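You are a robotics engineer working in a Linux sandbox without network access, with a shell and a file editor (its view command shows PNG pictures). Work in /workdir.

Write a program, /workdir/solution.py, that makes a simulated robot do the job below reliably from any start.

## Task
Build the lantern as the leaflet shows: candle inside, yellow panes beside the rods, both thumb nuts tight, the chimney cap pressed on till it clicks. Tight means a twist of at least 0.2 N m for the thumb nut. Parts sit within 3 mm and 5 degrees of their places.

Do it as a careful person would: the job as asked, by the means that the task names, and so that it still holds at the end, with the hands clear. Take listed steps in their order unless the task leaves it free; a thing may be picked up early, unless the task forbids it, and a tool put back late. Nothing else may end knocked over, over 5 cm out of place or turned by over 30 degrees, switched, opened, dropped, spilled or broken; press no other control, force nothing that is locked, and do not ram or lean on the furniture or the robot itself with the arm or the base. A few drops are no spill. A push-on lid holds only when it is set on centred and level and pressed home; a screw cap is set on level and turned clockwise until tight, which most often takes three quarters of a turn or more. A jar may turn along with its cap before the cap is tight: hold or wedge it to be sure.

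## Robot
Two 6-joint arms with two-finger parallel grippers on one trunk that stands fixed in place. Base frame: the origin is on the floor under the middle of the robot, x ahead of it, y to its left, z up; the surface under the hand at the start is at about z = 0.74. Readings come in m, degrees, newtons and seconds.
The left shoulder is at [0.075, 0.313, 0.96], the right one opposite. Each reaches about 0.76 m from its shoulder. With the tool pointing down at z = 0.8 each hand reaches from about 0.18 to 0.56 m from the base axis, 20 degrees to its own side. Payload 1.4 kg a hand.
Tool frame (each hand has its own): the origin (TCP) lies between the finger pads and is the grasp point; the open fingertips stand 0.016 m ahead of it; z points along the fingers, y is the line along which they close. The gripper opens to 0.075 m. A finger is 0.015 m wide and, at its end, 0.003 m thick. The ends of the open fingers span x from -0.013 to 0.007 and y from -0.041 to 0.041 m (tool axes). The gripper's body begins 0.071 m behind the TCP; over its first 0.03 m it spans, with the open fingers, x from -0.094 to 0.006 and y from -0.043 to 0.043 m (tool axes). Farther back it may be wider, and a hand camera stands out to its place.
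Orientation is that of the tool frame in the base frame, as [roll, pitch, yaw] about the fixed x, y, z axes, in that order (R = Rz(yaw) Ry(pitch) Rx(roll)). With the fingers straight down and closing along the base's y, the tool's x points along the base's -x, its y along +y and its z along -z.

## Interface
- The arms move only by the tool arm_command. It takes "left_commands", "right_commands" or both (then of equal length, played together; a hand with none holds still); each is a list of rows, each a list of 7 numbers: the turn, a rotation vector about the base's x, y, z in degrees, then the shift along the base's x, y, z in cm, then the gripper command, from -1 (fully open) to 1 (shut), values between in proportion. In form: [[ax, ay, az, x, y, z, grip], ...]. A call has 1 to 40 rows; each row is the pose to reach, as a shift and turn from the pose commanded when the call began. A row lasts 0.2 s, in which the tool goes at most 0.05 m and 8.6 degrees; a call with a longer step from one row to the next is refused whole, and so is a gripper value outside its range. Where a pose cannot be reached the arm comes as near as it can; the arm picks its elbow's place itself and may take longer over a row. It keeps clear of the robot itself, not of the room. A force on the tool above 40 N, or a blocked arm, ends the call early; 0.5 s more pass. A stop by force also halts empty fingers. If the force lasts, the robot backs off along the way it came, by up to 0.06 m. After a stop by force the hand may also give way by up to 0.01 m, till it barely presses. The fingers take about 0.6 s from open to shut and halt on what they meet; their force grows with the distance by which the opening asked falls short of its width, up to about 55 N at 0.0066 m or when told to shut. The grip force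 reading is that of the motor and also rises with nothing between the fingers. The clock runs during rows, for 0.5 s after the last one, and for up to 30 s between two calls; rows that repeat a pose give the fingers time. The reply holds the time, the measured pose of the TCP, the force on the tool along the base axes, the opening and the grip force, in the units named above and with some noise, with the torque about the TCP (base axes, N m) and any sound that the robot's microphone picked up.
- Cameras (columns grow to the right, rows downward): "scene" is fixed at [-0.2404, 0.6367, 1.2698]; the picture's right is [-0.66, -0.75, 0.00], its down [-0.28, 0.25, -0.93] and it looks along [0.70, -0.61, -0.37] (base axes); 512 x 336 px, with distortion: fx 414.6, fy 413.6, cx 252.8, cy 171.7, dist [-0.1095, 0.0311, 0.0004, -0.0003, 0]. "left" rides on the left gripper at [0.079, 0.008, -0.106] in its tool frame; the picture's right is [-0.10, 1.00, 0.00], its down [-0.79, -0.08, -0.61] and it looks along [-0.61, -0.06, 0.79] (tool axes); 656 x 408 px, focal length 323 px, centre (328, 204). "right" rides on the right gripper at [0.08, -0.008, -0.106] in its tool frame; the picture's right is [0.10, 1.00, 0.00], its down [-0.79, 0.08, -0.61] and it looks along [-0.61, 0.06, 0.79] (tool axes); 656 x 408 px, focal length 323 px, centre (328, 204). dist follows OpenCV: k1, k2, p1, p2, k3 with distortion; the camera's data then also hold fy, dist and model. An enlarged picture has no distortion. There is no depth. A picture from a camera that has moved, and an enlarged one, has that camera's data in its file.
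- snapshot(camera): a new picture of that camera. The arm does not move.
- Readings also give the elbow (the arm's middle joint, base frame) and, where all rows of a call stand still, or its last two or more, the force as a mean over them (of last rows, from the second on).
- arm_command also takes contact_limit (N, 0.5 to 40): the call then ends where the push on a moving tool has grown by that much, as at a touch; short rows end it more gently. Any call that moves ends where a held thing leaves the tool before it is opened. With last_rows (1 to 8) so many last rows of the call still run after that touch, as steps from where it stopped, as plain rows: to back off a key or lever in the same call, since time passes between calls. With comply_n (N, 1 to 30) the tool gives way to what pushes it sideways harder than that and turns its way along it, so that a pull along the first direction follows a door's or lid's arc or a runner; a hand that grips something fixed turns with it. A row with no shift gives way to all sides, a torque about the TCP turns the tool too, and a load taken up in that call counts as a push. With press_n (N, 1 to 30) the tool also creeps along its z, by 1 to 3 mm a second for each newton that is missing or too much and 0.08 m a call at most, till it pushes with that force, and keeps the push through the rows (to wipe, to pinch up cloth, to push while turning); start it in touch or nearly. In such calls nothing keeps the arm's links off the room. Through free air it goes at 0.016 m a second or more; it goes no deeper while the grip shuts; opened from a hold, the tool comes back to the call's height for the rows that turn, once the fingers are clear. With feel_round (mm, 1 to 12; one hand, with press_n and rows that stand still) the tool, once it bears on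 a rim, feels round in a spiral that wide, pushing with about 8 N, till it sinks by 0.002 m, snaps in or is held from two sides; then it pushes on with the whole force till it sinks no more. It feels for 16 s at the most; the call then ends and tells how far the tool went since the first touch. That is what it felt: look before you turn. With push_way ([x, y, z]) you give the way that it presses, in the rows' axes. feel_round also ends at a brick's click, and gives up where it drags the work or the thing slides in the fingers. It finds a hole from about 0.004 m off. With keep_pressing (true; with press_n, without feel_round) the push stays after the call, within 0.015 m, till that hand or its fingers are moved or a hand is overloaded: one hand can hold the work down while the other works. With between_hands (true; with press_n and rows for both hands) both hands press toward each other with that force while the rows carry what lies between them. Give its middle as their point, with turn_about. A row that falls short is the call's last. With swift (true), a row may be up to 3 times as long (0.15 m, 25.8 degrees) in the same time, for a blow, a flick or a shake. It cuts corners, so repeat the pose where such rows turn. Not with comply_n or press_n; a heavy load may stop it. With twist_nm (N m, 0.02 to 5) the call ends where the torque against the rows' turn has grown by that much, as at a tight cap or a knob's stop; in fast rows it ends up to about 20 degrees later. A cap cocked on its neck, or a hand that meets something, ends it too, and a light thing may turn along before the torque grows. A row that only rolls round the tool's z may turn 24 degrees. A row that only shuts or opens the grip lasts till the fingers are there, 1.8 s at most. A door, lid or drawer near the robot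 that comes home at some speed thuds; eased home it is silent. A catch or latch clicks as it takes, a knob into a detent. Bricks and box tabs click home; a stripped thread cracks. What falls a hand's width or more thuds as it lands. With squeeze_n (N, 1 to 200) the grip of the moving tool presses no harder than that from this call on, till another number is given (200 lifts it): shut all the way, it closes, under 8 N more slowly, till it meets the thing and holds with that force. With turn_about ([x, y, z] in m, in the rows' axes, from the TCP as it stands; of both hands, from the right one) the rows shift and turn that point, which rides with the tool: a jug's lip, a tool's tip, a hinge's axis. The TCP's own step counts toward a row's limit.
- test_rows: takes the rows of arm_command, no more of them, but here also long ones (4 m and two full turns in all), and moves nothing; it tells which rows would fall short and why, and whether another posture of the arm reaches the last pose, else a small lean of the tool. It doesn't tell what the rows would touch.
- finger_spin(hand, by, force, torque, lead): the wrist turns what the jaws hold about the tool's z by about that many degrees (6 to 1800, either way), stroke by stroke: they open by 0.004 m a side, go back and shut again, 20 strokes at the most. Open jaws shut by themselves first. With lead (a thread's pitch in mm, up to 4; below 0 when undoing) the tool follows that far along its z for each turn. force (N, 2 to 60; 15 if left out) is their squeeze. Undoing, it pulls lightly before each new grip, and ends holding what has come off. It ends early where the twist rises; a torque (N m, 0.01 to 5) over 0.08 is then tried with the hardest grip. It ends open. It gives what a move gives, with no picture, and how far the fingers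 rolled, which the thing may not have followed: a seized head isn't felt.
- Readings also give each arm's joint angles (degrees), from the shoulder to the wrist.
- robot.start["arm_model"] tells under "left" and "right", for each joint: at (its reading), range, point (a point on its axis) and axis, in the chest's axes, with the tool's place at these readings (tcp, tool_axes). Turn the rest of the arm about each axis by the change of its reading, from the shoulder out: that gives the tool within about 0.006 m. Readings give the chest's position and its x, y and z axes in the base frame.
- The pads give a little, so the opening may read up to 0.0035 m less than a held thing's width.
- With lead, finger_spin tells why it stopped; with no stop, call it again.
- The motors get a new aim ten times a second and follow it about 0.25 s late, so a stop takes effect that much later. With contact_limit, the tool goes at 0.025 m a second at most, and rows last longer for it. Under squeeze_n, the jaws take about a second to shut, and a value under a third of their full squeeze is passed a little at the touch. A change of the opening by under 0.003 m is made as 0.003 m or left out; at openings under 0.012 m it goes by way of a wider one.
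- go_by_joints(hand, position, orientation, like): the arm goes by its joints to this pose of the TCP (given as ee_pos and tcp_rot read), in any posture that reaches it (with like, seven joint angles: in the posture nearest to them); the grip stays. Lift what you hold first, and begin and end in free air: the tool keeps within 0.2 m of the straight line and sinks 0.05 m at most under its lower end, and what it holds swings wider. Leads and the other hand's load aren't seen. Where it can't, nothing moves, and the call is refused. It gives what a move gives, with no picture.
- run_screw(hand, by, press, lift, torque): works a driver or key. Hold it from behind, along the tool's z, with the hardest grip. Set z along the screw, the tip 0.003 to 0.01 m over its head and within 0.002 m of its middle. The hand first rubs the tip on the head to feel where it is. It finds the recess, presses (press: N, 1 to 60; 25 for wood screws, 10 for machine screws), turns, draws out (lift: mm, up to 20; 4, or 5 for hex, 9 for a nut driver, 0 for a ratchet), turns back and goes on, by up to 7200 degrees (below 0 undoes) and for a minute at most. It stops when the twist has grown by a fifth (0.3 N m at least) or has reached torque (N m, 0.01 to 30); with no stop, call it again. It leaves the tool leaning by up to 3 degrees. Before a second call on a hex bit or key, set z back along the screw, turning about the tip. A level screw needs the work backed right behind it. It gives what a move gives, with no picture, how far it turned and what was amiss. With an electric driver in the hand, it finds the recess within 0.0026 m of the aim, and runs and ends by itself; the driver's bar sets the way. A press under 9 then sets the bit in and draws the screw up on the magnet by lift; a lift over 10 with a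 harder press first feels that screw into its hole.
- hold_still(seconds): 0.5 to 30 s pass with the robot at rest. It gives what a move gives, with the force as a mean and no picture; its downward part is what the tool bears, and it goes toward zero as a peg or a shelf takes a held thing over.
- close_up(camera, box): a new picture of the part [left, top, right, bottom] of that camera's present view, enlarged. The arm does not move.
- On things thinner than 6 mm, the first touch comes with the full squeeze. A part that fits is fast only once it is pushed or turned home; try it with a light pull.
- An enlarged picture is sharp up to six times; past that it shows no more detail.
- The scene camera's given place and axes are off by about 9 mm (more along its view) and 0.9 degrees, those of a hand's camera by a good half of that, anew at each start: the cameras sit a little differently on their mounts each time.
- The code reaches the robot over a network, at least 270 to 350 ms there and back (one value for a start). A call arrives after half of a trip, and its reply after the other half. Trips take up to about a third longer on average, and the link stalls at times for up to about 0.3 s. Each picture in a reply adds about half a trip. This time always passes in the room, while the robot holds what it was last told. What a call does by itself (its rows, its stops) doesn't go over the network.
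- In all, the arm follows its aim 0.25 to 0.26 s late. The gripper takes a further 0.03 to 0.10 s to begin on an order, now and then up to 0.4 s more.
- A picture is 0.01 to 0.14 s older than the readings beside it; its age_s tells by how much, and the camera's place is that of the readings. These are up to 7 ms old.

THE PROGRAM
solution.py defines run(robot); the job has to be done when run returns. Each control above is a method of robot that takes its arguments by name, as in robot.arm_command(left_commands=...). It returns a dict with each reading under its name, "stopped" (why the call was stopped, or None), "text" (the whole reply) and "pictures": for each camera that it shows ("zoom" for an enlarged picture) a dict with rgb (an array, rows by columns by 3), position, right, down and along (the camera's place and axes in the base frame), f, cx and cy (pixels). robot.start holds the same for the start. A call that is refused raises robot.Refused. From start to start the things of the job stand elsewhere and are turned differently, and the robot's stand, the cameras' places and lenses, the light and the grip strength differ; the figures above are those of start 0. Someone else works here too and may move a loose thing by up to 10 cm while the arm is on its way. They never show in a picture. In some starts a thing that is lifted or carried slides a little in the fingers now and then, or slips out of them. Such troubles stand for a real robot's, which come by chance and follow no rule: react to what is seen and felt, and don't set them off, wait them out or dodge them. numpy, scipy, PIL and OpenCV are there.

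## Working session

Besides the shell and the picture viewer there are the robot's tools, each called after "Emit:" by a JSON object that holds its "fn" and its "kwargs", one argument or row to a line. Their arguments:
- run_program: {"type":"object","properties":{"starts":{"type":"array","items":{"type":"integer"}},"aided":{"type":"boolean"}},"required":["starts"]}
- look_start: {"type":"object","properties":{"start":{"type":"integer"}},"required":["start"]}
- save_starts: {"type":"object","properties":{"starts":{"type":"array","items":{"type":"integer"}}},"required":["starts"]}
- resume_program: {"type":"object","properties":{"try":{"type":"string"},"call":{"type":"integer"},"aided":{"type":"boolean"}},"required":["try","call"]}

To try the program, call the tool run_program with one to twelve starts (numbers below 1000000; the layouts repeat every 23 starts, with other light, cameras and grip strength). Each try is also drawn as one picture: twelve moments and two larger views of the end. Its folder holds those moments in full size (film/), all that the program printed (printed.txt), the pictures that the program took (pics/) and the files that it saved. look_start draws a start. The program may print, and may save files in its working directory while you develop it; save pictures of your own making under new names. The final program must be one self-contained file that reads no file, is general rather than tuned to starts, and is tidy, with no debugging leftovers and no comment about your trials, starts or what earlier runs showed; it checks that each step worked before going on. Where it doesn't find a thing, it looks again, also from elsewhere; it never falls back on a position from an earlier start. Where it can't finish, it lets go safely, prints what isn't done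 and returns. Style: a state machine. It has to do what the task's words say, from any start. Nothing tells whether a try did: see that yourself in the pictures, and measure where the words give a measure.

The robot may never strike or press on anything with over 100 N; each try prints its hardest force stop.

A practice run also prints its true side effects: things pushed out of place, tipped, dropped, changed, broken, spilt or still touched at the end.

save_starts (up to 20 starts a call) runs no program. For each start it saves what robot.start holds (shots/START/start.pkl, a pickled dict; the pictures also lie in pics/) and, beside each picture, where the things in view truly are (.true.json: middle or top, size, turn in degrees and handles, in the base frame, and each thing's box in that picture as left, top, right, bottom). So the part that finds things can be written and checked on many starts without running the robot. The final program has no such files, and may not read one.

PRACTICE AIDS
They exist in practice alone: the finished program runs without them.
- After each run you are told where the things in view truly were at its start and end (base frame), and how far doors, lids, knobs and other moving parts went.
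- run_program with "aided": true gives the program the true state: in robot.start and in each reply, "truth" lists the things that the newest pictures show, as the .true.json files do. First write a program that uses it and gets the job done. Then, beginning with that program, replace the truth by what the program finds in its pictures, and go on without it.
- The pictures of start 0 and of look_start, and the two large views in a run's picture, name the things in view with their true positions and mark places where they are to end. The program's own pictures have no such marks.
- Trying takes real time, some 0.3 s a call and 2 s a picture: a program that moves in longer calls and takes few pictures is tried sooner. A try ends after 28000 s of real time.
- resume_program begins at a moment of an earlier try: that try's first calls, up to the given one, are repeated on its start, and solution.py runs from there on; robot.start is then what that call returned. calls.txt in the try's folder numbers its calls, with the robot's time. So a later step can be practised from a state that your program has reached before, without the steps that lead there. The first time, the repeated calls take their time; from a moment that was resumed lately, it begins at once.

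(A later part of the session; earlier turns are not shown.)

View /workdir/tmp/a.png

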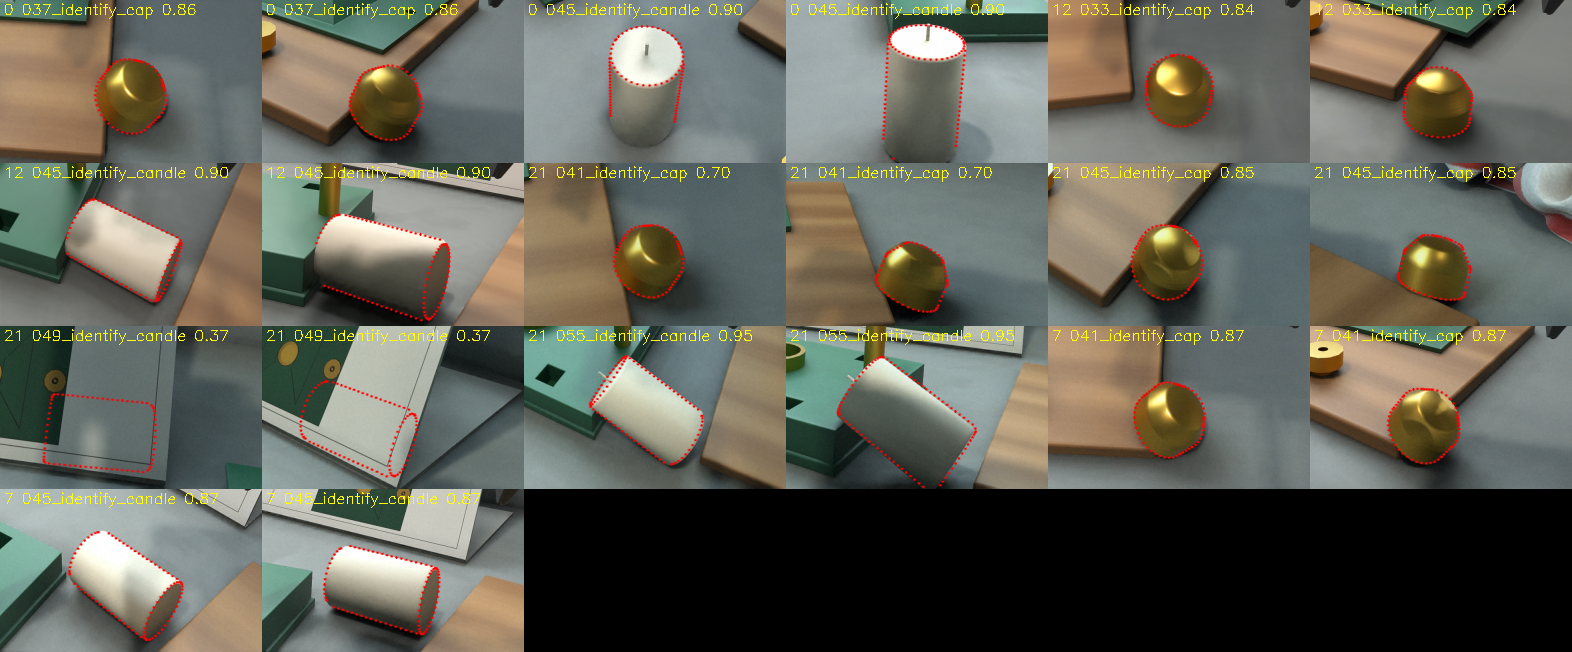

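```bash
cd /workdir && wc -l src/* dev/*.py && cat src/00_head* src/10_geometry* src/20_kinematics*
```

```text
    14 src/00_head.py
   118 src/10_geometry.py
    61 src/20_kinematics.py
   150 src/30_shapes.py
   106 src/35_parts.py
   290 src/40_vision.py
   139 src/50_calibration.py
   117 src/55_arm.py
   183 src/60_workplace.py
   287 src/65_finding.py
    15 dev/an1.py
    68 dev/base.py
    11 dev/build.py
    35 dev/cal1.py
    41 dev/cal2.py
    24 dev/cal3.py
    17 dev/col1.py
    29 dev/fitbase.py
    19 dev/fitbase2.py
    23 dev/fitbase3.py
    41 dev/fitfinger.py
    59 dev/fitparts.py
    32 dev/kin.py
    22 dev/kin0.py
   109 dev/lib0.py
    11 dev/mont.py
    24 dev/p1.py
    19 dev/plot.py
    32 dev/reach1.py
    11 dev/t1.py
    10 dev/t2.py
    21 dev/t3.py
    13 dev/t4.py
     7 dev/t5.py
     9 dev/t6.py
    18 dev/t7.py
     7 dev/t8.py
    73 dev/tail.py
    12 dev/v.py
     7 dev/zooms.py
  2284 total
"""Builds the glass lantern of the leaflet."""

import itertools
import math
from collections import namedtuple
from functools import cached_property, lru_cache

import cv2
import numpy as np
from numpy.lib.stride_tricks import sliding_window_view
from scipy.spatial import ConvexHull
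from scipy.spatial.transform import Rotation

cv2.setNumThreads(1)
# ---------------------------------------------------------------- geometry
# Lengths are in metres and angles in degrees; a pose is a 4 x 4 matrix.

X, Y, Z = np.eye(3)
MM = 1e-3


def vec(*values):
    return np.array(values, float)


def length(v):
    return float(np.linalg.norm(v))


def unit(v):
    return np.asarray(v, float) / np.linalg.norm(v, axis=-1, keepdims=True)


def level(v):
    """The horizontal part of a vector."""
    return vec(v[0], v[1], 0)


def turn(rotvec):
    """Rotation matrix of a rotation vector."""
    return cv2.Rodrigues(np.radians(np.asarray(rotvec, float)))[0]


def turn_of(R):
    """Rotation vector of a rotation matrix."""
    return Rotation.from_matrix(R[:3, :3]).as_rotvec(degrees=True)


def pose(p=(0, 0, 0), R=None):
    T = np.eye(4)
    T[:3, 3] = p
    if R is not None:
        T[:3, :3] = R
    return T


def flat_pose(x, y, z, yaw):
    return pose((x, y, z), turn(Z * yaw))


def origin(T):
    return T[:3, 3].copy()


def inverse(T):
    return pose(-T[:3, :3].T @ T[:3, 3], T[:3, :3].T)


def apply(T, points):
    return np.asarray(points, float) @ T[:3, :3].T + T[:3, 3]


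def shifted(T, shift):
    return pose(T[:3, 3] + shift, T[:3, :3])


def turned(T, R, about):
    """T turned by the rotation R about a point."""
    return pose(about + R @ (T[:3, 3] - about), R @ T[:3, :3])


def nudged(T, step):
    """T moved by a step (shift, then turn) along and about its own axes."""
    return T @ pose(step[:3], turn(step[3:]))


def step_between(A, B):
    """The step that nudges A onto B."""
    D = inverse(A) @ B
    return np.r_[D[:3, 3], turn_of(D)]


def between(A, B, share):
    return nudged(A, share * step_between(A, B))


def wrap(angle, period=360.0):
    return (angle + period / 2) % period - period / 2


def heading(v):
    return math.degrees(math.atan2(v[1], v[0]))


def yaw_of(T):
    return heading(T[:3, 0])


def toward(azimuth, elevation=0.0):
    a, e = math.radians(azimuth), math.radians(elevation)
    return vec(math.cos(a) * math.cos(e), math.sin(a) * math.cos(e), math.sin(e))


def angle_between(a, b):
    return math.degrees(math.acos(np.clip(unit(a) @ unit(b), -1, 1)))


def lean_of(T):
    return angle_between(T[:3, 2], Z)


def swing(a, b):
    """The shortest rotation that takes direction a to direction b."""
    axis = np.cross(unit(a), unit(b))
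    if length(axis) < 1e-9:
        axis = np.cross(a, X if abs(unit(a)[0]) < 0.9 else Y)
    return turn(unit(axis) * angle_between(a, b))


def spread(shift, angle):
    """The covariance of a pose that is so uncertain along and about its own axes."""
    return np.diag(np.r_[np.ones(3) * shift, np.ones(3) * angle] ** 2)
# ---------------------------------------------------------------- arm kinematics

ROOTS = {"left": vec(0.06, 0.3, 0.96), "right": vec(0.06, -0.3, 0.96)}
SHOULDER_OUT, UPPER_ARM, FOREARM, WRIST_DROP = 0.02, 0.264, vec(0.245, 0, 0.06), 0.0739
WRIST_TO_TCP = vec(0.044, 0, 0.1663)
FINGERS_DOWN = np.diag([-1.0, 1.0, -1.0])
JOINT_LOW, JOINT_HIGH = vec(-110, -25, 30, -87, -87, -117), vec(110, 105, 150, 87, 87, 117)
JOINT_SPRING = np.radians(vec(80, 80, 80, 20, 10, 10))


def tool_axes(yaw, tilt=0.0):
    """Fingers down with the camera behind them, then tipped forward and turned to a heading."""
    return turn(Z * yaw) @ turn(-Y * tilt) @ FINGERS_DOWN


def chain(hand, q):
    """The tool's pose, and a point on and the direction of each joint's axis."""
    plane = turn(Z * q[0])
    shoulder = ROOTS[hand] + plane[:, 0] * SHOULDER_OUT
    elbow = shoulder + toward(q[0], 90 - q[1]) * UPPER_ARM
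    wrist = elbow + plane @ turn(Y * (q[1] + q[2] - 90)) @ FOREARM
    pitched = plane @ turn(Y * (q[1] + q[2] + q[3] - 180))
    centre = wrist - pitched[:, 2] * WRIST_DROP
    rolled = pitched @ turn(X * q[4])
    R = rolled @ turn(Z * q[5]) @ FINGERS_DOWN
    points = np.array([ROOTS[hand], shoulder, elbow, wrist, centre, centre])
    axes = np.array([Z, plane[:, 1], plane[:, 1], plane[:, 1], pitched[:, 0], rolled[:, 2]])
    return pose(centre + R @ WRIST_TO_TCP, R), points, axes


def forward(hand, q):
    return chain(hand, q)[0]


def backward(hand, T):
    """Joint angles for a pose of the tool; out of reach, the elbow comes out straight."""
    centre = T[:3, 3] - T[:3, :3] @ WRIST_TO_TCP - ROOTS[hand]
    bearing = heading(centre)
    M = turn(-Z * bearing) @ T[:3, :3] @ FINGERS_DOWN
    pitch = math.atan2(M[0, 2], M[2, 2])
    out = math.hypot(centre[0], centre[1]) - SHOULDER_OUT + WRIST_DROP * math.sin(pitch)
    up = centre[2] + WRIST_DROP * math.cos(pitch)
    fore = math.hypot(FOREARM[0], FOREARM[2])
    cosine = (out ** 2 + up ** 2 - UPPER_ARM ** 2 - fore ** 2) / (2 * UPPER_ARM * fore)
    bend = math.acos(max(-1, min(1, cosine)))
    lift = math.atan2(out, up) - math.atan2(fore * math.sin(bend), UPPER_ARM + fore * math.cos(bend))
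    elbow = bend + math.atan2(FOREARM[2], FOREARM[0])
    rest = (lift, elbow, pitch + math.pi - lift - elbow,
            math.asin(max(-1, min(1, -M[1, 2]))), math.atan2(M[1, 0], M[1, 1]))
    return np.r_[bearing, np.degrees(rest)]


def joint_room(q):
    """How far the joints are from their nearest limit."""
    return float(np.minimum(q - JOINT_LOW, JOINT_HIGH - q).min())


def joint_torques(hand, q, force, at):
    """What a force, acting at a point given in the tool's frame, puts on the joints."""
    T, points, axes = chain(hand, q)
    return (np.cross(apply(T, at) - points, force) * axes).sum(1)
```

```bash
cd /workdir && cat src/30_shapes* src/35_parts*
```

```text
# ---------------------------------------------------------------- edge models


class Shape:
    """A rigid part as a set of edges, and of convex solids that hide edges and can be hit.
    Of a smooth one only the outline shows reliably."""

    def __init__(self, smooth=False):
        self.lines, self.circles, self.cones, self.solids = [], [], [], []
        self.smooth = smooth

    def path(self, corners):
        self.lines += list(zip(corners, corners[1:]))
        return self

    def loop(self, corners):
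        return self.path([*corners, corners[0]])

    def circle(self, radius, z, centre=(0, 0)):
        self.circles.append((vec(*centre, z), radius))
        return self

    def solid(self, corners):
        planes = np.unique(ConvexHull(corners).equations.round(6), axis=0)
        self.solids.append((np.asarray(corners, float), planes))
        return self

    def stack(self, levels, centre=(0, 0)):
        """A square-cut solid through levels of (half x, half y, z)."""
        rings = np.array([rectangle(a, b, z, centre) for a, b, z in levels])
        self.loop(rings[0]).loop(rings[-1])
        for k in range(4):
            self.path(rings[:, k])
        return self.solid(np.vstack(rings))

    def lathe(self, levels, centre=(0, 0), rims=(0, -1)):
        """A round solid through levels of (radius, z)."""
        for k in rims:
            self.circle(*levels[k], centre)
        for (r0, z0), (r1, z1) in zip(levels, levels[1:]):
            self.cones.append((vec(*centre, z0), r0, vec(*centre, z1), r1))
        spokes = np.array([toward(a) for a in range(0, 360, 10 if self.smooth else 20)])
        return self.solid(np.vstack([vec(*centre, z) + r * spokes for r, z in levels]))

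    def scaled(self, factor):
        other = Shape(self.smooth)
        other.lines = [(np.multiply(a, factor), np.multiply(b, factor)) for a, b in self.lines]
        other.circles = [(c * factor, r * factor) for c, r in self.circles]
        other.cones = [tuple(v * factor for v in cone) for cone in self.cones]
        other.solids = [(c * factor, p * (1, 1, 1, factor)) for c, p in self.solids]
        return other

    def add(self, other, T):
        """Take in another shape, which stands upright at the pose T."""
        self.lines += list(apply(T, np.reshape(other.lines, (-1, 2, 3))))
        self.circles += [(apply(T, c), r) for c, r in other.circles]
        self.cones += [(apply(T, a), r0, apply(T, b), r1) for a, r0, b, r1 in other.cones]
        self.solids += [(apply(T, c), p @ inverse(T)) for c, p in other.solids]
        return self

    @cached_property
    def corners(self):
        return np.vstack([corners for corners, _ in self.solids])

    @cached_property
    def middle(self):
        return (self.corners.min(0) + self.corners.max(0)) / 2

    @cached_property
    def extent(self):
        return self.corners.max(0) - self.middle

    @cached_property
    def radius(self):
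        return np.linalg.norm(self.corners - self.middle, axis=1).max()

    @cached_property
    def skin(self):
        """Points spread over the solids' surfaces."""
        lines = [corners[[face[k - 1], face[k]]] for corners, _ in self.solids
                 for face in ConvexHull(corners).simplices for k in range(3)]
        points = np.vstack([self.corners, spread_along(lines, 8 * MM)[0]])
        return points[np.unique((points / (3 * MM)).round(), axis=0, return_index=True)[1]]

    def samples(self, eye, spacing):
        """Points on the edges as seen from the eye, and the edges' directions there."""
        points, ways = ([part] for part in spread_along(self.lines + self._outlines(eye), spacing))
        for centre, radius in self.circles:
            a = np.linspace(0, 2 * np.pi, max(10, int(2 * np.pi * radius / spacing)), False)
            points.append(centre + radius * np.column_stack([np.cos(a), np.sin(a), 0 * a]))
            ways.append(np.column_stack([-np.sin(a), np.cos(a), 0 * a]))
        return np.vstack(points), np.vstack(ways)

    def _outlines(self, eye):
        lines = []
        for a, r0, b, r1 in self.cones:
            v = eye - a
            grazing = (r0 + (r1 - r0) * v[2] / (b[2] - a[2])) / max(math.hypot(*v[:2]), 1e-9)
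            if abs(grazing) < 1:
                for side in (-1, 1):
                    spoke = toward(heading(v) + side * math.degrees(math.acos(grazing)))
                    lines.append((a + r0 * spoke, b + r1 * spoke))
        return lines

    def hides(self, eye, points, margin):
        """Which points lie behind the solids, these being grown by the margin."""
        hidden = np.zeros(len(points), bool)
        rays = points - eye
        miss = np.linalg.norm(np.cross(unit(rays), self.middle - eye), axis=1)
        near = miss < self.radius + 2 * abs(margin)
        if near.any():
            for _, planes in self.solids:
                start = planes[:, :3] @ eye + planes[:, 3] - margin
                rate = planes[:, :3] @ rays[near].T
                at = -start[:, None] / np.where(np.abs(rate) < 1e-12, 1e-12, rate)
                enter = np.where(rate < 0, at, 0).max(0)
                leave = np.where(rate >= 0, at, 1).min(0)
                hidden[near] |= enter < np.minimum(leave, 1)
        return hidden

    def distance(self, points):
        """About how far each point lies outside the solids."""
        return np.min([(planes[:, :3] @ points.T + planes[:, 3:]).max(0)
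                       for _, planes in self.solids], axis=0)


def spread_along(lines, spacing):
    """Evenly spaced points on straight lines, and the lines' directions there."""
    lines = np.array(lines, float).reshape(-1, 2, 3)
    spans = lines[:, 1] - lines[:, 0]
    counts = (np.linalg.norm(spans, axis=1) / spacing).astype(int) + 1
    line = np.repeat(np.arange(len(lines)), counts)
    share = (np.arange(len(line)) - (np.cumsum(counts) - counts)[line] + 0.5) / counts[line]
    return lines[line, 0] + share[:, None] * spans[line], unit(spans)[line]


def gap_between(a, A, b, B, limit):
    """The gap between shape a at pose A and shape b at pose B, as far as it is under the limit."""
    gap = limit
    if length(apply(A, a.middle) - apply(B, b.middle)) < a.radius + b.radius + limit:
        for one, other, T in ((a, b, inverse(B) @ A), (b, a, inverse(A) @ B)):
            points = apply(T, one.skin)
            points = points[(np.abs(points - other.middle) < other.extent + limit).all(1)]
            if len(points):
                gap = min(gap, other.distance(points).min())
    return gap


def rectangle(a, b, z, centre=(0, 0)):
    return vec(*centre, z) + np.array([(a, b, 0), (-a, b, 0), (-a, -b, 0), (a, -b, 0)])
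# ---------------------------------------------------------------- the parts
# Each part's frame has its origin in the middle of its underside, with z up.
# The shapes are drawn in millimetres.

TABLE = 0.74
SIDES = (-1, 1)
QUARTERS = list(itertools.product(SIDES, SIDES))
RACK_ROW = (-69, -23, 23, 69)


def make_base():
    shape = Shape().stack([(94, 67, 0), (94, 67, 5)]).stack([(92, 65, 5), (92, 65, 24)])
    for i, j in QUARTERS:
        shape.loop(rectangle(7.4, 7.4, 24, (50 * i, 50 * j)))
    for i in SIDES:
        shape.lathe([(6.5, 24), (6.5, 130)], (80.1 * i, 0))
        shape.lathe([(3, 130), (3, 146)], (80.1 * i, 0), rims=(-1,))
    return shape.lathe([(23, 24), (23, 34)]).circle(19.5, 34).scaled(MM)


def make_post():
    def bar(half, taper, centre):
        tip = half - taper
        shape.stack([(tip, tip, 0), (half, half, 5), (half, half, 119), (tip, tip, 124)], centre)
    shape = Shape()
    bar(3, 0.95, (0, 0))
    for i, j in QUARTERS:
        bar(2.57, 1.08, (4.43 * i, 4.43 * j))
    return shape.scaled(MM)


def make_pane():
    shape = Shape()
    half = (45, 0), (46.5, 2), (46.5, 103), (45, 105)
    rim = [*half, *((-x, z) for x, z in half[::-1])]
    for side in SIDES:
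        shape.loop([vec(x, 1.5 * side, z) for x, z in rim])
    return shape.solid([a for a, _ in shape.lines]).scaled(MM)


def make_roof():
    shape = Shape().stack([(94, 67, 0), (94, 67, 3.4)]).stack([(48, 56.2, 3.4), (17, 17, 27.5)])
    shape.lathe([(15, 27.5), (15, 49.6)])
    shape.lathe([(11.3, 49.6), (11.3, 59), (10.3, 62)], rims=(0, 2))
    return shape.circle(4, 3.4, (80, 0)).circle(4, 3.4, (-80, 0)).scaled(MM)


def make_rack():
    shape = Shape().stack([(95, 95, 0), (95, 95, 10)])
    shape.stack([(88.3, 14, 10), (88.3, 14, 34)], (0, -66))
    for x in RACK_ROW:
        shape.stack([(7.7, 45, 10), (7.7, 45, 30)], (x, 40))
    return shape.scaled(MM)


@lru_cache(maxsize=None)
def make_hand(half, camera=False):
    """The gripper in its tool frame, for half its opening; its edges are those its camera sees."""
    shape = Shape()
    for side in SIDES:
        tip, knuckle, root, outer, heel = (
            [vec(x, side * (y + half), z) for x, y, z in corners] for corners in (
                [(-7.7, -0.2, 14.8), (6, 0, 16), (6, 2.8, 16), (-7.7, 2.7, 14.8)],
                [(6.1, 0.3, -11.4), (6.2, 7.6, -11.4), (-28.5, 1, -11.4), (-28.5, 6, -11.4)],
                [(8.2, 20, -63.1), (8.2, 4, -63.1), (-66, 2, -55), (-70, 22, -63)],
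                [(6.2, 25.2, -53.2)],
                [(-44.7, 1.3, -30.6)]))
        shape.path(heel + tip[:3] + knuckle[1:2] + outer).path(root[:2])
        shape.solid(tip + knuckle).solid(knuckle + outer + root)
    shape.solid(np.vstack([rectangle(51, max(43, half + 25), z, (-44, 0)) for z in (-65, -101)]))
    shape.solid(np.vstack([rectangle(34, 34, z, (-44, 0)) for z in (-101, -200)]))
    if camera:
        lens = pose((80, 0, -106), turn(-Y * 37.5))
        shape.solid(apply(lens, np.vstack([rectangle(22, 30, z) for z in (3, -28)])))
        shape.solid(np.vstack([rectangle(50, 12, z, (40, 0)) for z in (-122, -140)]))
    return shape.scaled(MM)


def hand_shape(opening, camera=False):
    return make_hand(round(opening / MM * 2) / 4, camera)


BASE, POST, PANE, ROOF, RACK = make_base(), make_post(), make_pane(), make_roof(), make_rack()
CANDLE = Shape().lathe([(17.5, 0), (19, 1.6), (19, 58.5), (18.4, 59.8)]).scaled(MM)
NUT = Shape().lathe([(12.8, 5), (12.8, 15.1)]).lathe([(7, 0), (7, 5)], rims=(0,))
NUT = NUT.circle(3.3, 15.1).scaled(MM)
CAP = Shape(smooth=True).lathe([(17, 0), (17, 12.6), (10.6, 21.6), (1, 24)], rims=(0, 1, 2)).scaled(MM)
BOARD = Shape().stack([(110, 110, 0), (110, 110, 10)]).scaled(MM)
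PLATFORM = Shape().stack([(150, 500, 740), (150, 500, 915)]).scaled(MM)

# How a thing looks and how it is held. spin: the turn that leaves it as it was, 0 if it is round;
# leans: the angles at which it may come to rest; weight in newtons; hold: the point by which it is
# gripped; sides: the turn between the ways to grip it there; width: its thickness there; depth:
# how far along the fingers that point comes to lie (these in millimetres).
Kind = namedtuple("Kind", "name shape colours spin leans weight hold sides width depth")
KINDS = {row[0]: Kind(*row) for row in (
    ("base", BASE, ("green",), 180, (0,), 0, (0, 0, 32), 10, 46, 12.5),
    ("rack", RACK, ("wood", "brass", "red"), 360, (0,), 0, (-50, -66, 25), 180, 28, 7),
    ("board", BOARD, ("wood",), 90, (0,), 0, None, None, None, None),
    ("candle", CANDLE, ("white", "grey"), 0, (0, 70, 90), 0.6, (0, 0, 40), 15, 38, 6),
    ("post", POST, ("brass",), 90, (0, 90), 1.4, (0, 0, 110), 90, 14, 5),
    ("red pane", PANE, ("red",), 180, (0,), 0.7, (0, 0, 94), 180, 3, 5),
    ("yellow pane", PANE, ("brass",), 180, (0,), 0.7, (0, 0, 94), 180, 3, 5),
    ("roof", ROOF, ("green",), 180, (0,), 1.7, (0, 0, 41), 10, 30, 8),
    ("nut", NUT, ("brass",), 0, (0, 22, 52, 90, 180), 0.4, (0, 0, 10), 15, 25, 10),
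    ("cap", CAP, ("brass",), 0, (0, 20, 35, 90, 180), 0.5, (0, 0, 8), 15, 34, 11))}
```

```bash
cd /workdir && cat src/40_vision* src/50_calibration*
```

```text
# ---------------------------------------------------------------- pictures

LINEAR = ((np.arange(256) / 255) ** 2.2).astype(np.float32)
EDGE_FLOOR = 0.025
DIRECTIONS = 8
PAD = 64

Blocker = namedtuple("Blocker", "shape pose margin")
Fit = namedtuple("Fit", "pose info share count")


class Picture:
    """A picture of a hand camera; place is the camera's pose and slack how far that may be off."""

    def __init__(self, data, place, slack=1.5 * MM):
        self.rgb = np.ascontiguousarray(np.asarray(data["rgb"])[:, :, :3])
        self.f = float(data["f"])
        self.centre = vec(data["cx"] - 0.5, data["cy"] - 0.5)
        self.size = vec(*self.rgb.shape[1::-1])
        self.place, self.slack, self.blockers = place, slack, []
        self.clear = np.ones(self.rgb.shape[:2], np.uint8)
        self.fields = {}
        r, g, b = cv2.split(cv2.GaussianBlur(cv2.LUT(self.rgb, LINEAR), (0, 0), 0.8))
        self.tones = cv2.merge([(r + g + b) / 3, 1.2 * (r - g), 0.7 * ((r + g) / 2 - b)])
        self.brightness = cv2.GaussianBlur(self.tones[:, :, 0], (0, 0), 1.0) + 0.02

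    @property
    def eye(self):
        return self.place[:3, 3]

    def local(self, points):
        return (np.asarray(points, float) - self.eye) @ self.place[:3, :3]

    def pixels(self, points):
        seen = self.local(points)
        return seen[..., :2] / np.maximum(seen[..., 2:], 1e-3) * self.f + self.centre

    def rays(self, pixels):
        flat = (np.asarray(pixels, float) - self.centre) / self.f
        return np.concatenate([flat, np.ones_like(flat[..., :1])], axis=-1) @ self.place[:3, :3].T

    def at_height(self, pixels, z):
        rays = self.rays(pixels)
        return self.eye + rays * (z - self.eye[2]) / np.minimum(rays[..., 2:], -1e-3)

    def outline(self, shape, T):
        """The pixels that a shape covers."""
        mask = np.zeros_like(self.clear)
        for corners, _ in shape.solids:
            pixels = self.pixels(apply(T, corners)).clip(-2e4, 2e4)
            cv2.fillConvexPoly(mask, cv2.convexHull(pixels.round().astype(np.int32)), 1)
        return mask

    def mask_out(self, shape, T, margin):
        gap = cv2.distanceTransform(1 - self.outline(shape, T), cv2.DIST_L2, 3)
        self.clear[gap < margin] = 0

    def shows(self, pixels):
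        inside = ((pixels > 3) & (pixels < self.size - 4)).all(-1)
        u, v = np.where(inside[:, None], pixels, 0).round().astype(int).T
        return inside & (self.clear[v, u] > 0)

    def edges_near(self, pixels, normals, reach, keep=3):
        """Offsets and strengths of the strongest edges along each normal."""
        pitch = max(0.5, reach / 24)
        offsets = np.arange(-reach - pitch, reach + 1.5 * pitch, pitch)
        along = normals[:, None, ::-1] * (1, -1)
        line = pixels[:, None] + normals[:, None] * offsets[:, None]
        profile = sum(sample(self.tones, line + k * along) for k in (-1.5, 0, 1.5)) / 3
        change = np.linalg.norm(np.gradient(profile, pitch, axis=1), axis=2)
        before, here, after = change[:, :-2], change[:, 1:-1], change[:, 2:]
        strength = here / sample(self.brightness, line[:, 1:-1])
        peak = (here > before) & (here >= after) & (strength > EDGE_FLOOR)
        peak &= strength > 0.2 * strength.max(1, keepdims=True)
        bend = np.minimum(before - 2 * here + after, -1e-9)
        place = offsets[1:-1] + 0.5 * pitch * (before - after) / bend
        best = np.argsort(-strength * peak, axis=1)[:, :keep]
        return (np.take_along_axis(np.where(peak, place, 1e6), best, 1),
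                np.take_along_axis(strength, best, 1))

    @cached_property
    def colours(self):
        """A mask for each material's colour."""
        r, g, b = cv2.split(np.log(cv2.GaussianBlur(self.rgb, (0, 0), 0.8).astype(np.float32) + 6))
        red, yellow = r - g + 0.03, g - b - 0.02
        brass = (yellow - np.maximum(red, 0) > 0.25) & (red > -0.2)
        grey = (np.abs(red - 0.02) < 0.17) & (np.abs(yellow - 0.05) < 0.17)
        weight = (grey & (self.clear > 0)).astype(np.float32)
        window = (int(self.f / 4),) * 2
        table = cv2.blur(g * weight, window) / (cv2.blur(weight, window) + 1e-6)
        return {"green": (red < -0.17) & (yellow > 0.03),
                "brass": brass,
                "wood": (red > 0.14) & (yellow > 0.12) & ~brass & (red - yellow < 0.2),
                "red": (red > 0.4) & (red - yellow > 0.3),
                "grey": grey,
                "white": grey & (g > table + 0.14)}

    def unclaimed(self):
        """The pixels that neither the fingers nor any known thing may cover."""
        claimed = sum((self.outline(other.shape, other.pose) for other in self.blockers), 1 - self.clear)
        return cv2.dilate(claimed, np.ones((9, 9), np.uint8)) == 0

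    def coloured(self, shape, T, colours, within):
        """The share of a shape's pixels within a mask that have one of the colours."""
        inside = (self.outline(shape, T) > 0) & within
        fitting = np.any([self.colours[colour][inside] for colour in colours], axis=0)
        return fitting.sum() / (inside.sum() + 10)

    @cached_property
    def edges(self):
        """Strength (0 to 1) and direction of the edge at each pixel."""
        gx = cv2.Sobel(self.tones, cv2.CV_32F, 1, 0, scale=1 / 8)
        gy = cv2.Sobel(self.tones, cv2.CV_32F, 0, 1, scale=1 / 8)
        xx, yy, xy = (np.einsum("ijk,ijk->ij", a, b) for a, b in ((gx, gx), (gy, gy), (gx, gy)))
        strength = np.sqrt(xx + yy) / self.brightness
        strength = np.clip((strength - EDGE_FLOOR) / (3 * EDGE_FLOOR), 0, 1) * self.clear
        return strength, np.arctan2(2 * xy, xx - yy)

    def field(self, scale):
        """For each direction a shrunken map that is high on its edges and zero on average."""
        if scale not in self.fields:
            strength, doubled = self.edges
            maps = []
            for k in range(DIRECTIONS):
                m = strength * np.clip(3 * np.cos(doubled - 2 * np.pi * k / DIRECTIONS) - 1.6, 0, 1)
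                if scale > 1:
                    m = cv2.dilate(m, np.ones((scale, scale), np.uint8))
                    m = cv2.resize(m, None, fx=1 / scale, fy=1 / scale, interpolation=cv2.INTER_AREA)
                m = cv2.GaussianBlur(m, (0, 0), 0.7) - 0.7 * cv2.blur(m, (11, 11))
                maps.append(np.pad(m, 2 * PAD))
            self.fields[scale] = np.array(maps, np.float32)
        return self.fields[scale]


def sample(image, pixels):
    return cv2.remap(image, pixels.astype(np.float32), None, cv2.INTER_LINEAR,
                     borderMode=cv2.BORDER_REPLICATE)


def hidden(eye, points, blockers):
    """Which of the points something hides."""
    covered = np.zeros(len(points), bool)
    for other in blockers:
        back = inverse(other.pose)
        covered |= other.shape.hides(apply(back, eye), apply(back, points), other.margin)
    return covered


def facing_edges(picture, shape, T, spacing=6.0):
    """Points and directions (in the shape's frame) of the edges that nothing hides."""
    eye = apply(inverse(T), picture.eye)
    points, ways = shape.samples(eye, spacing * length(shape.middle - eye) / picture.f)
    beyond = 2 * points - eye if shape.smooth else points
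    keep = ~shape.hides(eye, beyond, -0.12 * MM) & (picture.local(apply(T, points))[:, 2] > 0.02)
    keep &= np.abs((ways * unit(points - eye)).sum(1)) < 0.985
    points, ways = points[keep], ways[keep]
    keep = ~hidden(picture.eye, apply(T, points), picture.blockers)
    return points[keep], ways[keep]


def edge_pixels(picture, T, points, ways):
    pixels = picture.pixels(apply(T, points))
    along = unit(picture.pixels(apply(T, points + 1e-4 * ways)) - pixels + 1e-12)
    return pixels, along[:, ::-1] * (1, -1)


def search(picture, shape, guesses, reach, scale=2, keep_height=True):
    """Slide each guessed pose over the picture by up to reach pixels; gives (score, pose) each."""
    span = int(np.clip(reach / scale, 1, PAD))
    windows = sliding_window_view(picture.field(scale), (2 * span + 1,) * 2, axis=(1, 2))
    found = []
    for T in guesses:
        points, ways = facing_edges(picture, shape, T, spacing=3.0 * scale)
        pixels, normals = edge_pixels(picture, T, points, ways)
        near = ((pixels > -span * scale) & (pixels < picture.size + (span - 2) * scale)).all(1)
        if near.sum() < 8:
            found.append((0.0, T))
            continue
        u, v = ((pixels[near] + 0.5) / scale + 2 * PAD - span).astype(int).T
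        k = np.round(np.arctan2(*normals[near].T[::-1]) / np.pi * DIRECTIONS).astype(int)
        scores = windows[k % DIRECTIONS, v, u].sum(0) / len(points)
        row, column = np.unravel_index(scores.argmax(), scores.shape)
        middle = apply(T, shape.middle)
        pixel = picture.pixels(middle) + (vec(column, row) - span) * scale
        if keep_height:
            moved = shifted(T, picture.at_height(pixel, middle[2]) - middle)
        else:
            moved = turned(T, swing(middle - picture.eye, picture.rays(pixel)), picture.eye)
        found.append((float(scores.max()), moved))
    return found


def best_first(found):
    return sorted(found, key=lambda entry: -entry[0])


class EdgeMatch:
    """A shape's edge points paired with the edges that one picture shows near them."""

    def __init__(self, picture, shape, T, reach):
        points, ways = facing_edges(picture, shape, T)
        pixels, normals = edge_pixels(picture, T, points, ways)
        shown = picture.shows(pixels)
        self.picture, self.points, self.normals = picture, points[shown], normals[shown]
        self.targets = self.strengths = np.zeros((0, 1))
        if shown.any():
            offsets, self.strengths = picture.edges_near(pixels[shown], self.normals, reach)
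            self.targets = (pixels * normals).sum(1)[shown, None] + offsets

    def misses(self, T):
        """For each point the distance to the nearest edge, and how clear that edge is."""
        here = (self.picture.pixels(apply(T, self.points)) * self.normals).sum(1)
        gaps = self.targets - here[:, None]
        nearest = np.arange(len(gaps)), np.abs(gaps).argmin(1)
        return gaps[nearest], np.minimum(self.strengths[nearest] / (3 * EDGE_FLOOR), 1)

    def hits(self, T):
        misses, clarity = self.misses(T)
        return clarity * np.clip(2 - np.abs(misses), 0, 1)

    def rates(self, T):
        """Pixels that each point moves along its normal for a unit step of the pose."""
        seen = self.picture.local(apply(T, self.points))
        inward = -(self.normals * seen[:, :2]).sum(1) / seen[:, 2]
        push = np.column_stack([self.normals, inward]) * self.picture.f / seen[:, 2:]
        push = push @ self.picture.place[:3, :3].T @ T[:3, :3]
        return np.hstack([push, np.radians(np.cross(self.points, push))])

    def equations(self, T, width):
        rates, (misses, clarity) = self.rates(T), self.misses(T)
        weights = clarity / (1 + (misses / width) ** 2) ** 2 / max(width, 1.5) ** 2
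        return rates.T @ (rates * weights[:, None]), rates.T @ (weights * misses)


def firmness(picture, shape, T):
    """How firmly a picture binds a pose, given its camera's slack and the doubt in its depth."""
    sight = apply(inverse(T), picture.eye) - shape.middle
    doubt = spread(picture.slack, 0.1 + 100 * picture.slack)
    doubt[:3, :3] += np.outer(sight, sight) * (0.12 * MM / shape.radius) ** 2
    return np.linalg.inv(doubt)


def fit_edges(pictures, shape, T, doubt, starts=None, reaches=(10, 5, 3)):
    """Refine the pose T, whose covariance is doubt, so that the shape's edges meet those in the
    pictures; starts may tell for each picture about where it shows the shape."""
    prior, stiffness = T, np.linalg.inv(doubt)
    firm = [firmness(picture, shape, T) for picture in pictures]
    slips = [step_between(T, start) for start in starts or [T] * len(pictures)]
    for reach in reaches:
        matches = [EdgeMatch(picture, shape, nudged(T, slip), reach)
                   for picture, slip in zip(pictures, slips)]
        for width in np.geomspace(reach * 0.7, max(0.7, reach * 0.2), 5):
            info, pull, parts = np.zeros((6, 6)), stiffness @ step_between(T, prior), []
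            for match, slip, C in zip(matches, slips, firm):
                H, b = match.equations(nudged(T, slip), width)
                give, b = np.linalg.inv(H + C), b + H @ slip
                info, pull = info + C @ give @ H, pull + C @ give @ b
                parts.append((give @ b, give @ H))
            step = np.linalg.solve(info + stiffness, pull)
            T, slips = nudged(T, step), [a - B @ step for a, B in parts]
    hits = np.concatenate([m.hits(nudged(T, slip)) for m, slip in zip(matches, slips)])
    return Fit(T, info, float(hits.sum() / max(len(hits), 1)), len(hits))


def locate(picture, shape, T, doubt, enough=0.88, rounds=3):
    """The best fit of a shape near the pose T, starting from many poses within the doubt."""
    best = fit_edges([picture], shape, T, doubt, reaches=(10, 6, 4, 3))
    steps = np.random.default_rng(0).standard_normal((rounds, 24, 6)) @ np.linalg.cholesky(doubt).T
    middle = apply(T, shape.middle)
    scatter = picture.pixels([apply(nudged(T, step), shape.middle) for step in steps[0]])
    reach = np.clip(3.2 * (scatter - picture.pixels(middle)).std(0).max(), 8, 150)
    scale = int(np.clip(shape.radius * picture.f / length(middle - picture.eye) / 40, 1, 4))
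    for number, batch in enumerate(steps):
        if best.share > enough:
            break
        centre = best.pose if number % 2 else T
        guesses = [nudged(centre, step * (0.5 if number % 2 else 1.3)) for step in batch]
        aim = apply(centre, shape.middle) - picture.eye
        guesses = [turned(G, swing(apply(G, shape.middle) - picture.eye, aim), picture.eye)
                   for G in [centre, *guesses]]
        for _, start in best_first(search(picture, shape, guesses, reach, scale, False))[:3]:
            fit = fit_edges([picture], shape, T, doubt, [start], (3 * scale + 2, 2 * scale + 2, 4, 3))
            best = max(best, fit, key=lambda f: merit(f, T, doubt))
    return best


def merit(fit, T, doubt):
    """A fit's share, less a little if it is far from what was expected or rests on few edges."""
    step = step_between(T, fit.pose)
    return fit.share - 0.002 * step @ np.linalg.solve(doubt, step) - 3 / (fit.count + 3)
# ---------------------------------------------------------------- self-calibration


class Calibration:
    """A Kalman filter that learns from pictures of the fingers and of the lantern's base
    where each tool and camera truly is for given readings, and where the base stands."""

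    OFFSET, FLEX, LOCAL, ROOT, MOUNT = (np.arange(6) + 6 * k for k in range(5))
    FIRST, PLACE = {"left": 0, "right": 30}, np.arange(60, 63)
    MEAN = np.r_[np.zeros(6), 0, 1.2, -1, 8, 13, 3, np.zeros(10), -1.1, np.zeros(7)]
    LOCAL_DOUBT = vec(0.06, 0.1, 0.1, 0.15, 0.15, 0.15)
    DOUBT = np.r_[0.15, 0.8, 0.8, 2.5, 2, 2, 0.1, 1, 2, 4, 3, 6, LOCAL_DOUBT,
                  12 * MM, 2 * MM, 3 * MM, 0.1, 0.4, 0.3, 4 * MM, 3 * MM, 5 * MM, 0.35, 0.35, 0.35]
    BACKLASH = vec(0.12, 0.04, 0.04, 0.05, 0.05, 0.05)
    HAND_CENTRE = vec(-0.04, 0, -0.12)

    def __init__(self, given_mounts):
        self.given_mounts = given_mounts
        self.x = np.r_[self.MEAN, self.MEAN, 0, 0, 0]
        self.cov = np.diag(np.r_[self.DOUBT, self.DOUBT, 0, 0, 0] ** 2)
        self.last_seen = {hand: np.zeros(6) for hand in ROOTS}

    def part(self, hand, which):
        return self.x[self.FIRST[hand] + which]

    def nearness(self, hand, q):
        """How much of the error seen in the last picture is still there in this posture."""
        return math.exp(-np.abs(q - self.last_seen[hand]).max() / 40)

    def levers(self, hand, q):
        return joint_torques(hand, q, -Z, self.HAND_CENTRE)

    def true_joints(self, hand, q):
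        return (q + self.part(hand, self.OFFSET) + self.part(hand, self.FLEX) * self.levers(hand, q)
                + self.part(hand, self.LOCAL) * self.nearness(hand, q))

    def root_error(self, hand):
        return nudged(pose(ROOTS[hand]), self.part(hand, self.ROOT)) @ pose(-ROOTS[hand])

    def tool(self, hand, q):
        return self.root_error(hand) @ forward(hand, self.true_joints(hand, q))

    def joints(self, hand, T):
        """The readings at which the tool truly has the pose T."""
        wanted = q = backward(hand, inverse(self.root_error(hand)) @ T)
        for _ in range(2):
            q = wanted - (self.true_joints(hand, q) - q)
        return q

    def mount(self, hand):
        return nudged(self.given_mounts[hand], self.part(hand, self.MOUNT))

    def camera(self, hand, q):
        return self.tool(hand, q) @ self.mount(hand)

    @property
    def pose(self):
        """Where the base stands."""
        x, y, yaw = self.x[self.PLACE]
        return flat_pose(x, y, TABLE, yaw)

    def place_base(self, T, shift=0.03, angle=10.0):
        """Start afresh with the base somewhere near T."""
        self.x[self.PLACE] = T[0, 3], T[1, 3], yaw_of(T)
        self.cov[self.PLACE], self.cov[:, self.PLACE] = 0, 0
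        self.cov[self.PLACE, self.PLACE] = np.square([shift, shift, angle])

    def learn(self, model, noise):
        """An iterated update; model gives the residual and its rates for the present state."""
        start = self.x.copy()
        for _ in range(3):
            residual, H = model()
            gain = self.cov @ H.T @ np.linalg.inv(H @ self.cov @ H.T + noise)
            self.x = start + gain @ (residual + H @ (self.x - start))
        rest = np.eye(len(start)) - gain @ H
        self.cov = rest @ self.cov @ rest.T + gain @ noise @ gain.T

    def see_fingers(self, hand, seen, info):
        """seen is the tool's pose in its camera's frame."""
        def model():
            mount, H = self.mount(hand), np.zeros((6, len(self.x)))
            H[:, self.FIRST[hand] + self.MOUNT] = -frame_rates(mount, np.eye(4))
            return step_between(inverse(mount), seen), H
        self.learn(model, covariance(info) + spread(0.2 * MM, 0.2))

    def rates(self, hand, q, T):
        """How the pose at which a camera sees T, taken to ride on the base, changes with the
        state; and the covariance that backlash adds."""
        first, H = self.FIRST[hand], np.zeros((6, len(self.x)))
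        _, points, axes = chain(hand, self.true_joints(hand, q))
        joints = -turn_rates(points, axes, T)
        H[:, first + self.OFFSET] = joints
        H[:, first + self.FLEX] = joints * self.levers(hand, q)
        H[:, first + self.LOCAL] = joints * self.nearness(hand, q)
        H[:, first + self.ROOT] = -frame_rates(pose(ROOTS[hand]), T)
        H[:, first + self.MOUNT] = -frame_rates(self.camera(hand, q), T)
        H[:, self.PLACE] = frame_rates(pose(origin(self.pose)), T)[:, [0, 1, 5]]
        return H, joints * self.BACKLASH ** 2 @ joints.T

    def doubt(self, hand, q, T):
        """The covariance of the pose at which a camera will see T."""
        H, backlash = self.rates(hand, q, T)
        return 2 * (H @ self.cov @ H.T + backlash) + spread(1 * MM, 0.25)

    def see_base(self, hand, q, seen, info):
        """seen is the base's pose in the camera's frame."""
        def model():
            residual = step_between(self.pose, self.camera(hand, q) @ seen)
            return residual, self.rates(hand, q, self.pose)[0]
        local, kept = self.FIRST[hand] + self.LOCAL, self.nearness(hand, q)
        self.x[local] *= kept
        self.cov[local] *= kept
        self.cov[:, local] *= kept
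        self.cov[local, local] += (1 - kept ** 2) * self.LOCAL_DOUBT ** 2
        self.cov[self.PLACE, self.PLACE] += np.square([0.1 * MM, 0.1 * MM, 0.05])
        self.last_seen[hand] = q
        H, backlash = self.rates(hand, q, self.pose)
        noise = covariance(info) + backlash + spread(0.25 * MM, 0.06)
        residual = model()[0]
        surprise = residual @ np.linalg.solve(H @ self.cov @ H.T + noise, residual)
        self.learn(model, noise * max(1, surprise / 12) ** 2)
        return surprise  #DBG


def covariance(info):
    return np.linalg.inv(info + np.linalg.inv(spread(0.05, 20)))


def turn_rates(points, axes, T):
    """The step of T for one degree about each of the axes, which pass through the points."""
    shifts = np.radians(np.cross(axes, origin(T) - points))
    return np.hstack([shifts @ T[:3, :3], axes @ T[:3, :3]]).T


def frame_rates(frame, T):
    """The step of T when it rides on a frame that makes a unit step."""
    axes = frame[:3, :3].T
    shifts = np.vstack([(axes @ T[:3, :3]).T, np.zeros((3, 3))])
    return np.hstack([shifts, turn_rates(np.tile(origin(frame), (3, 1)), axes, T)])
```

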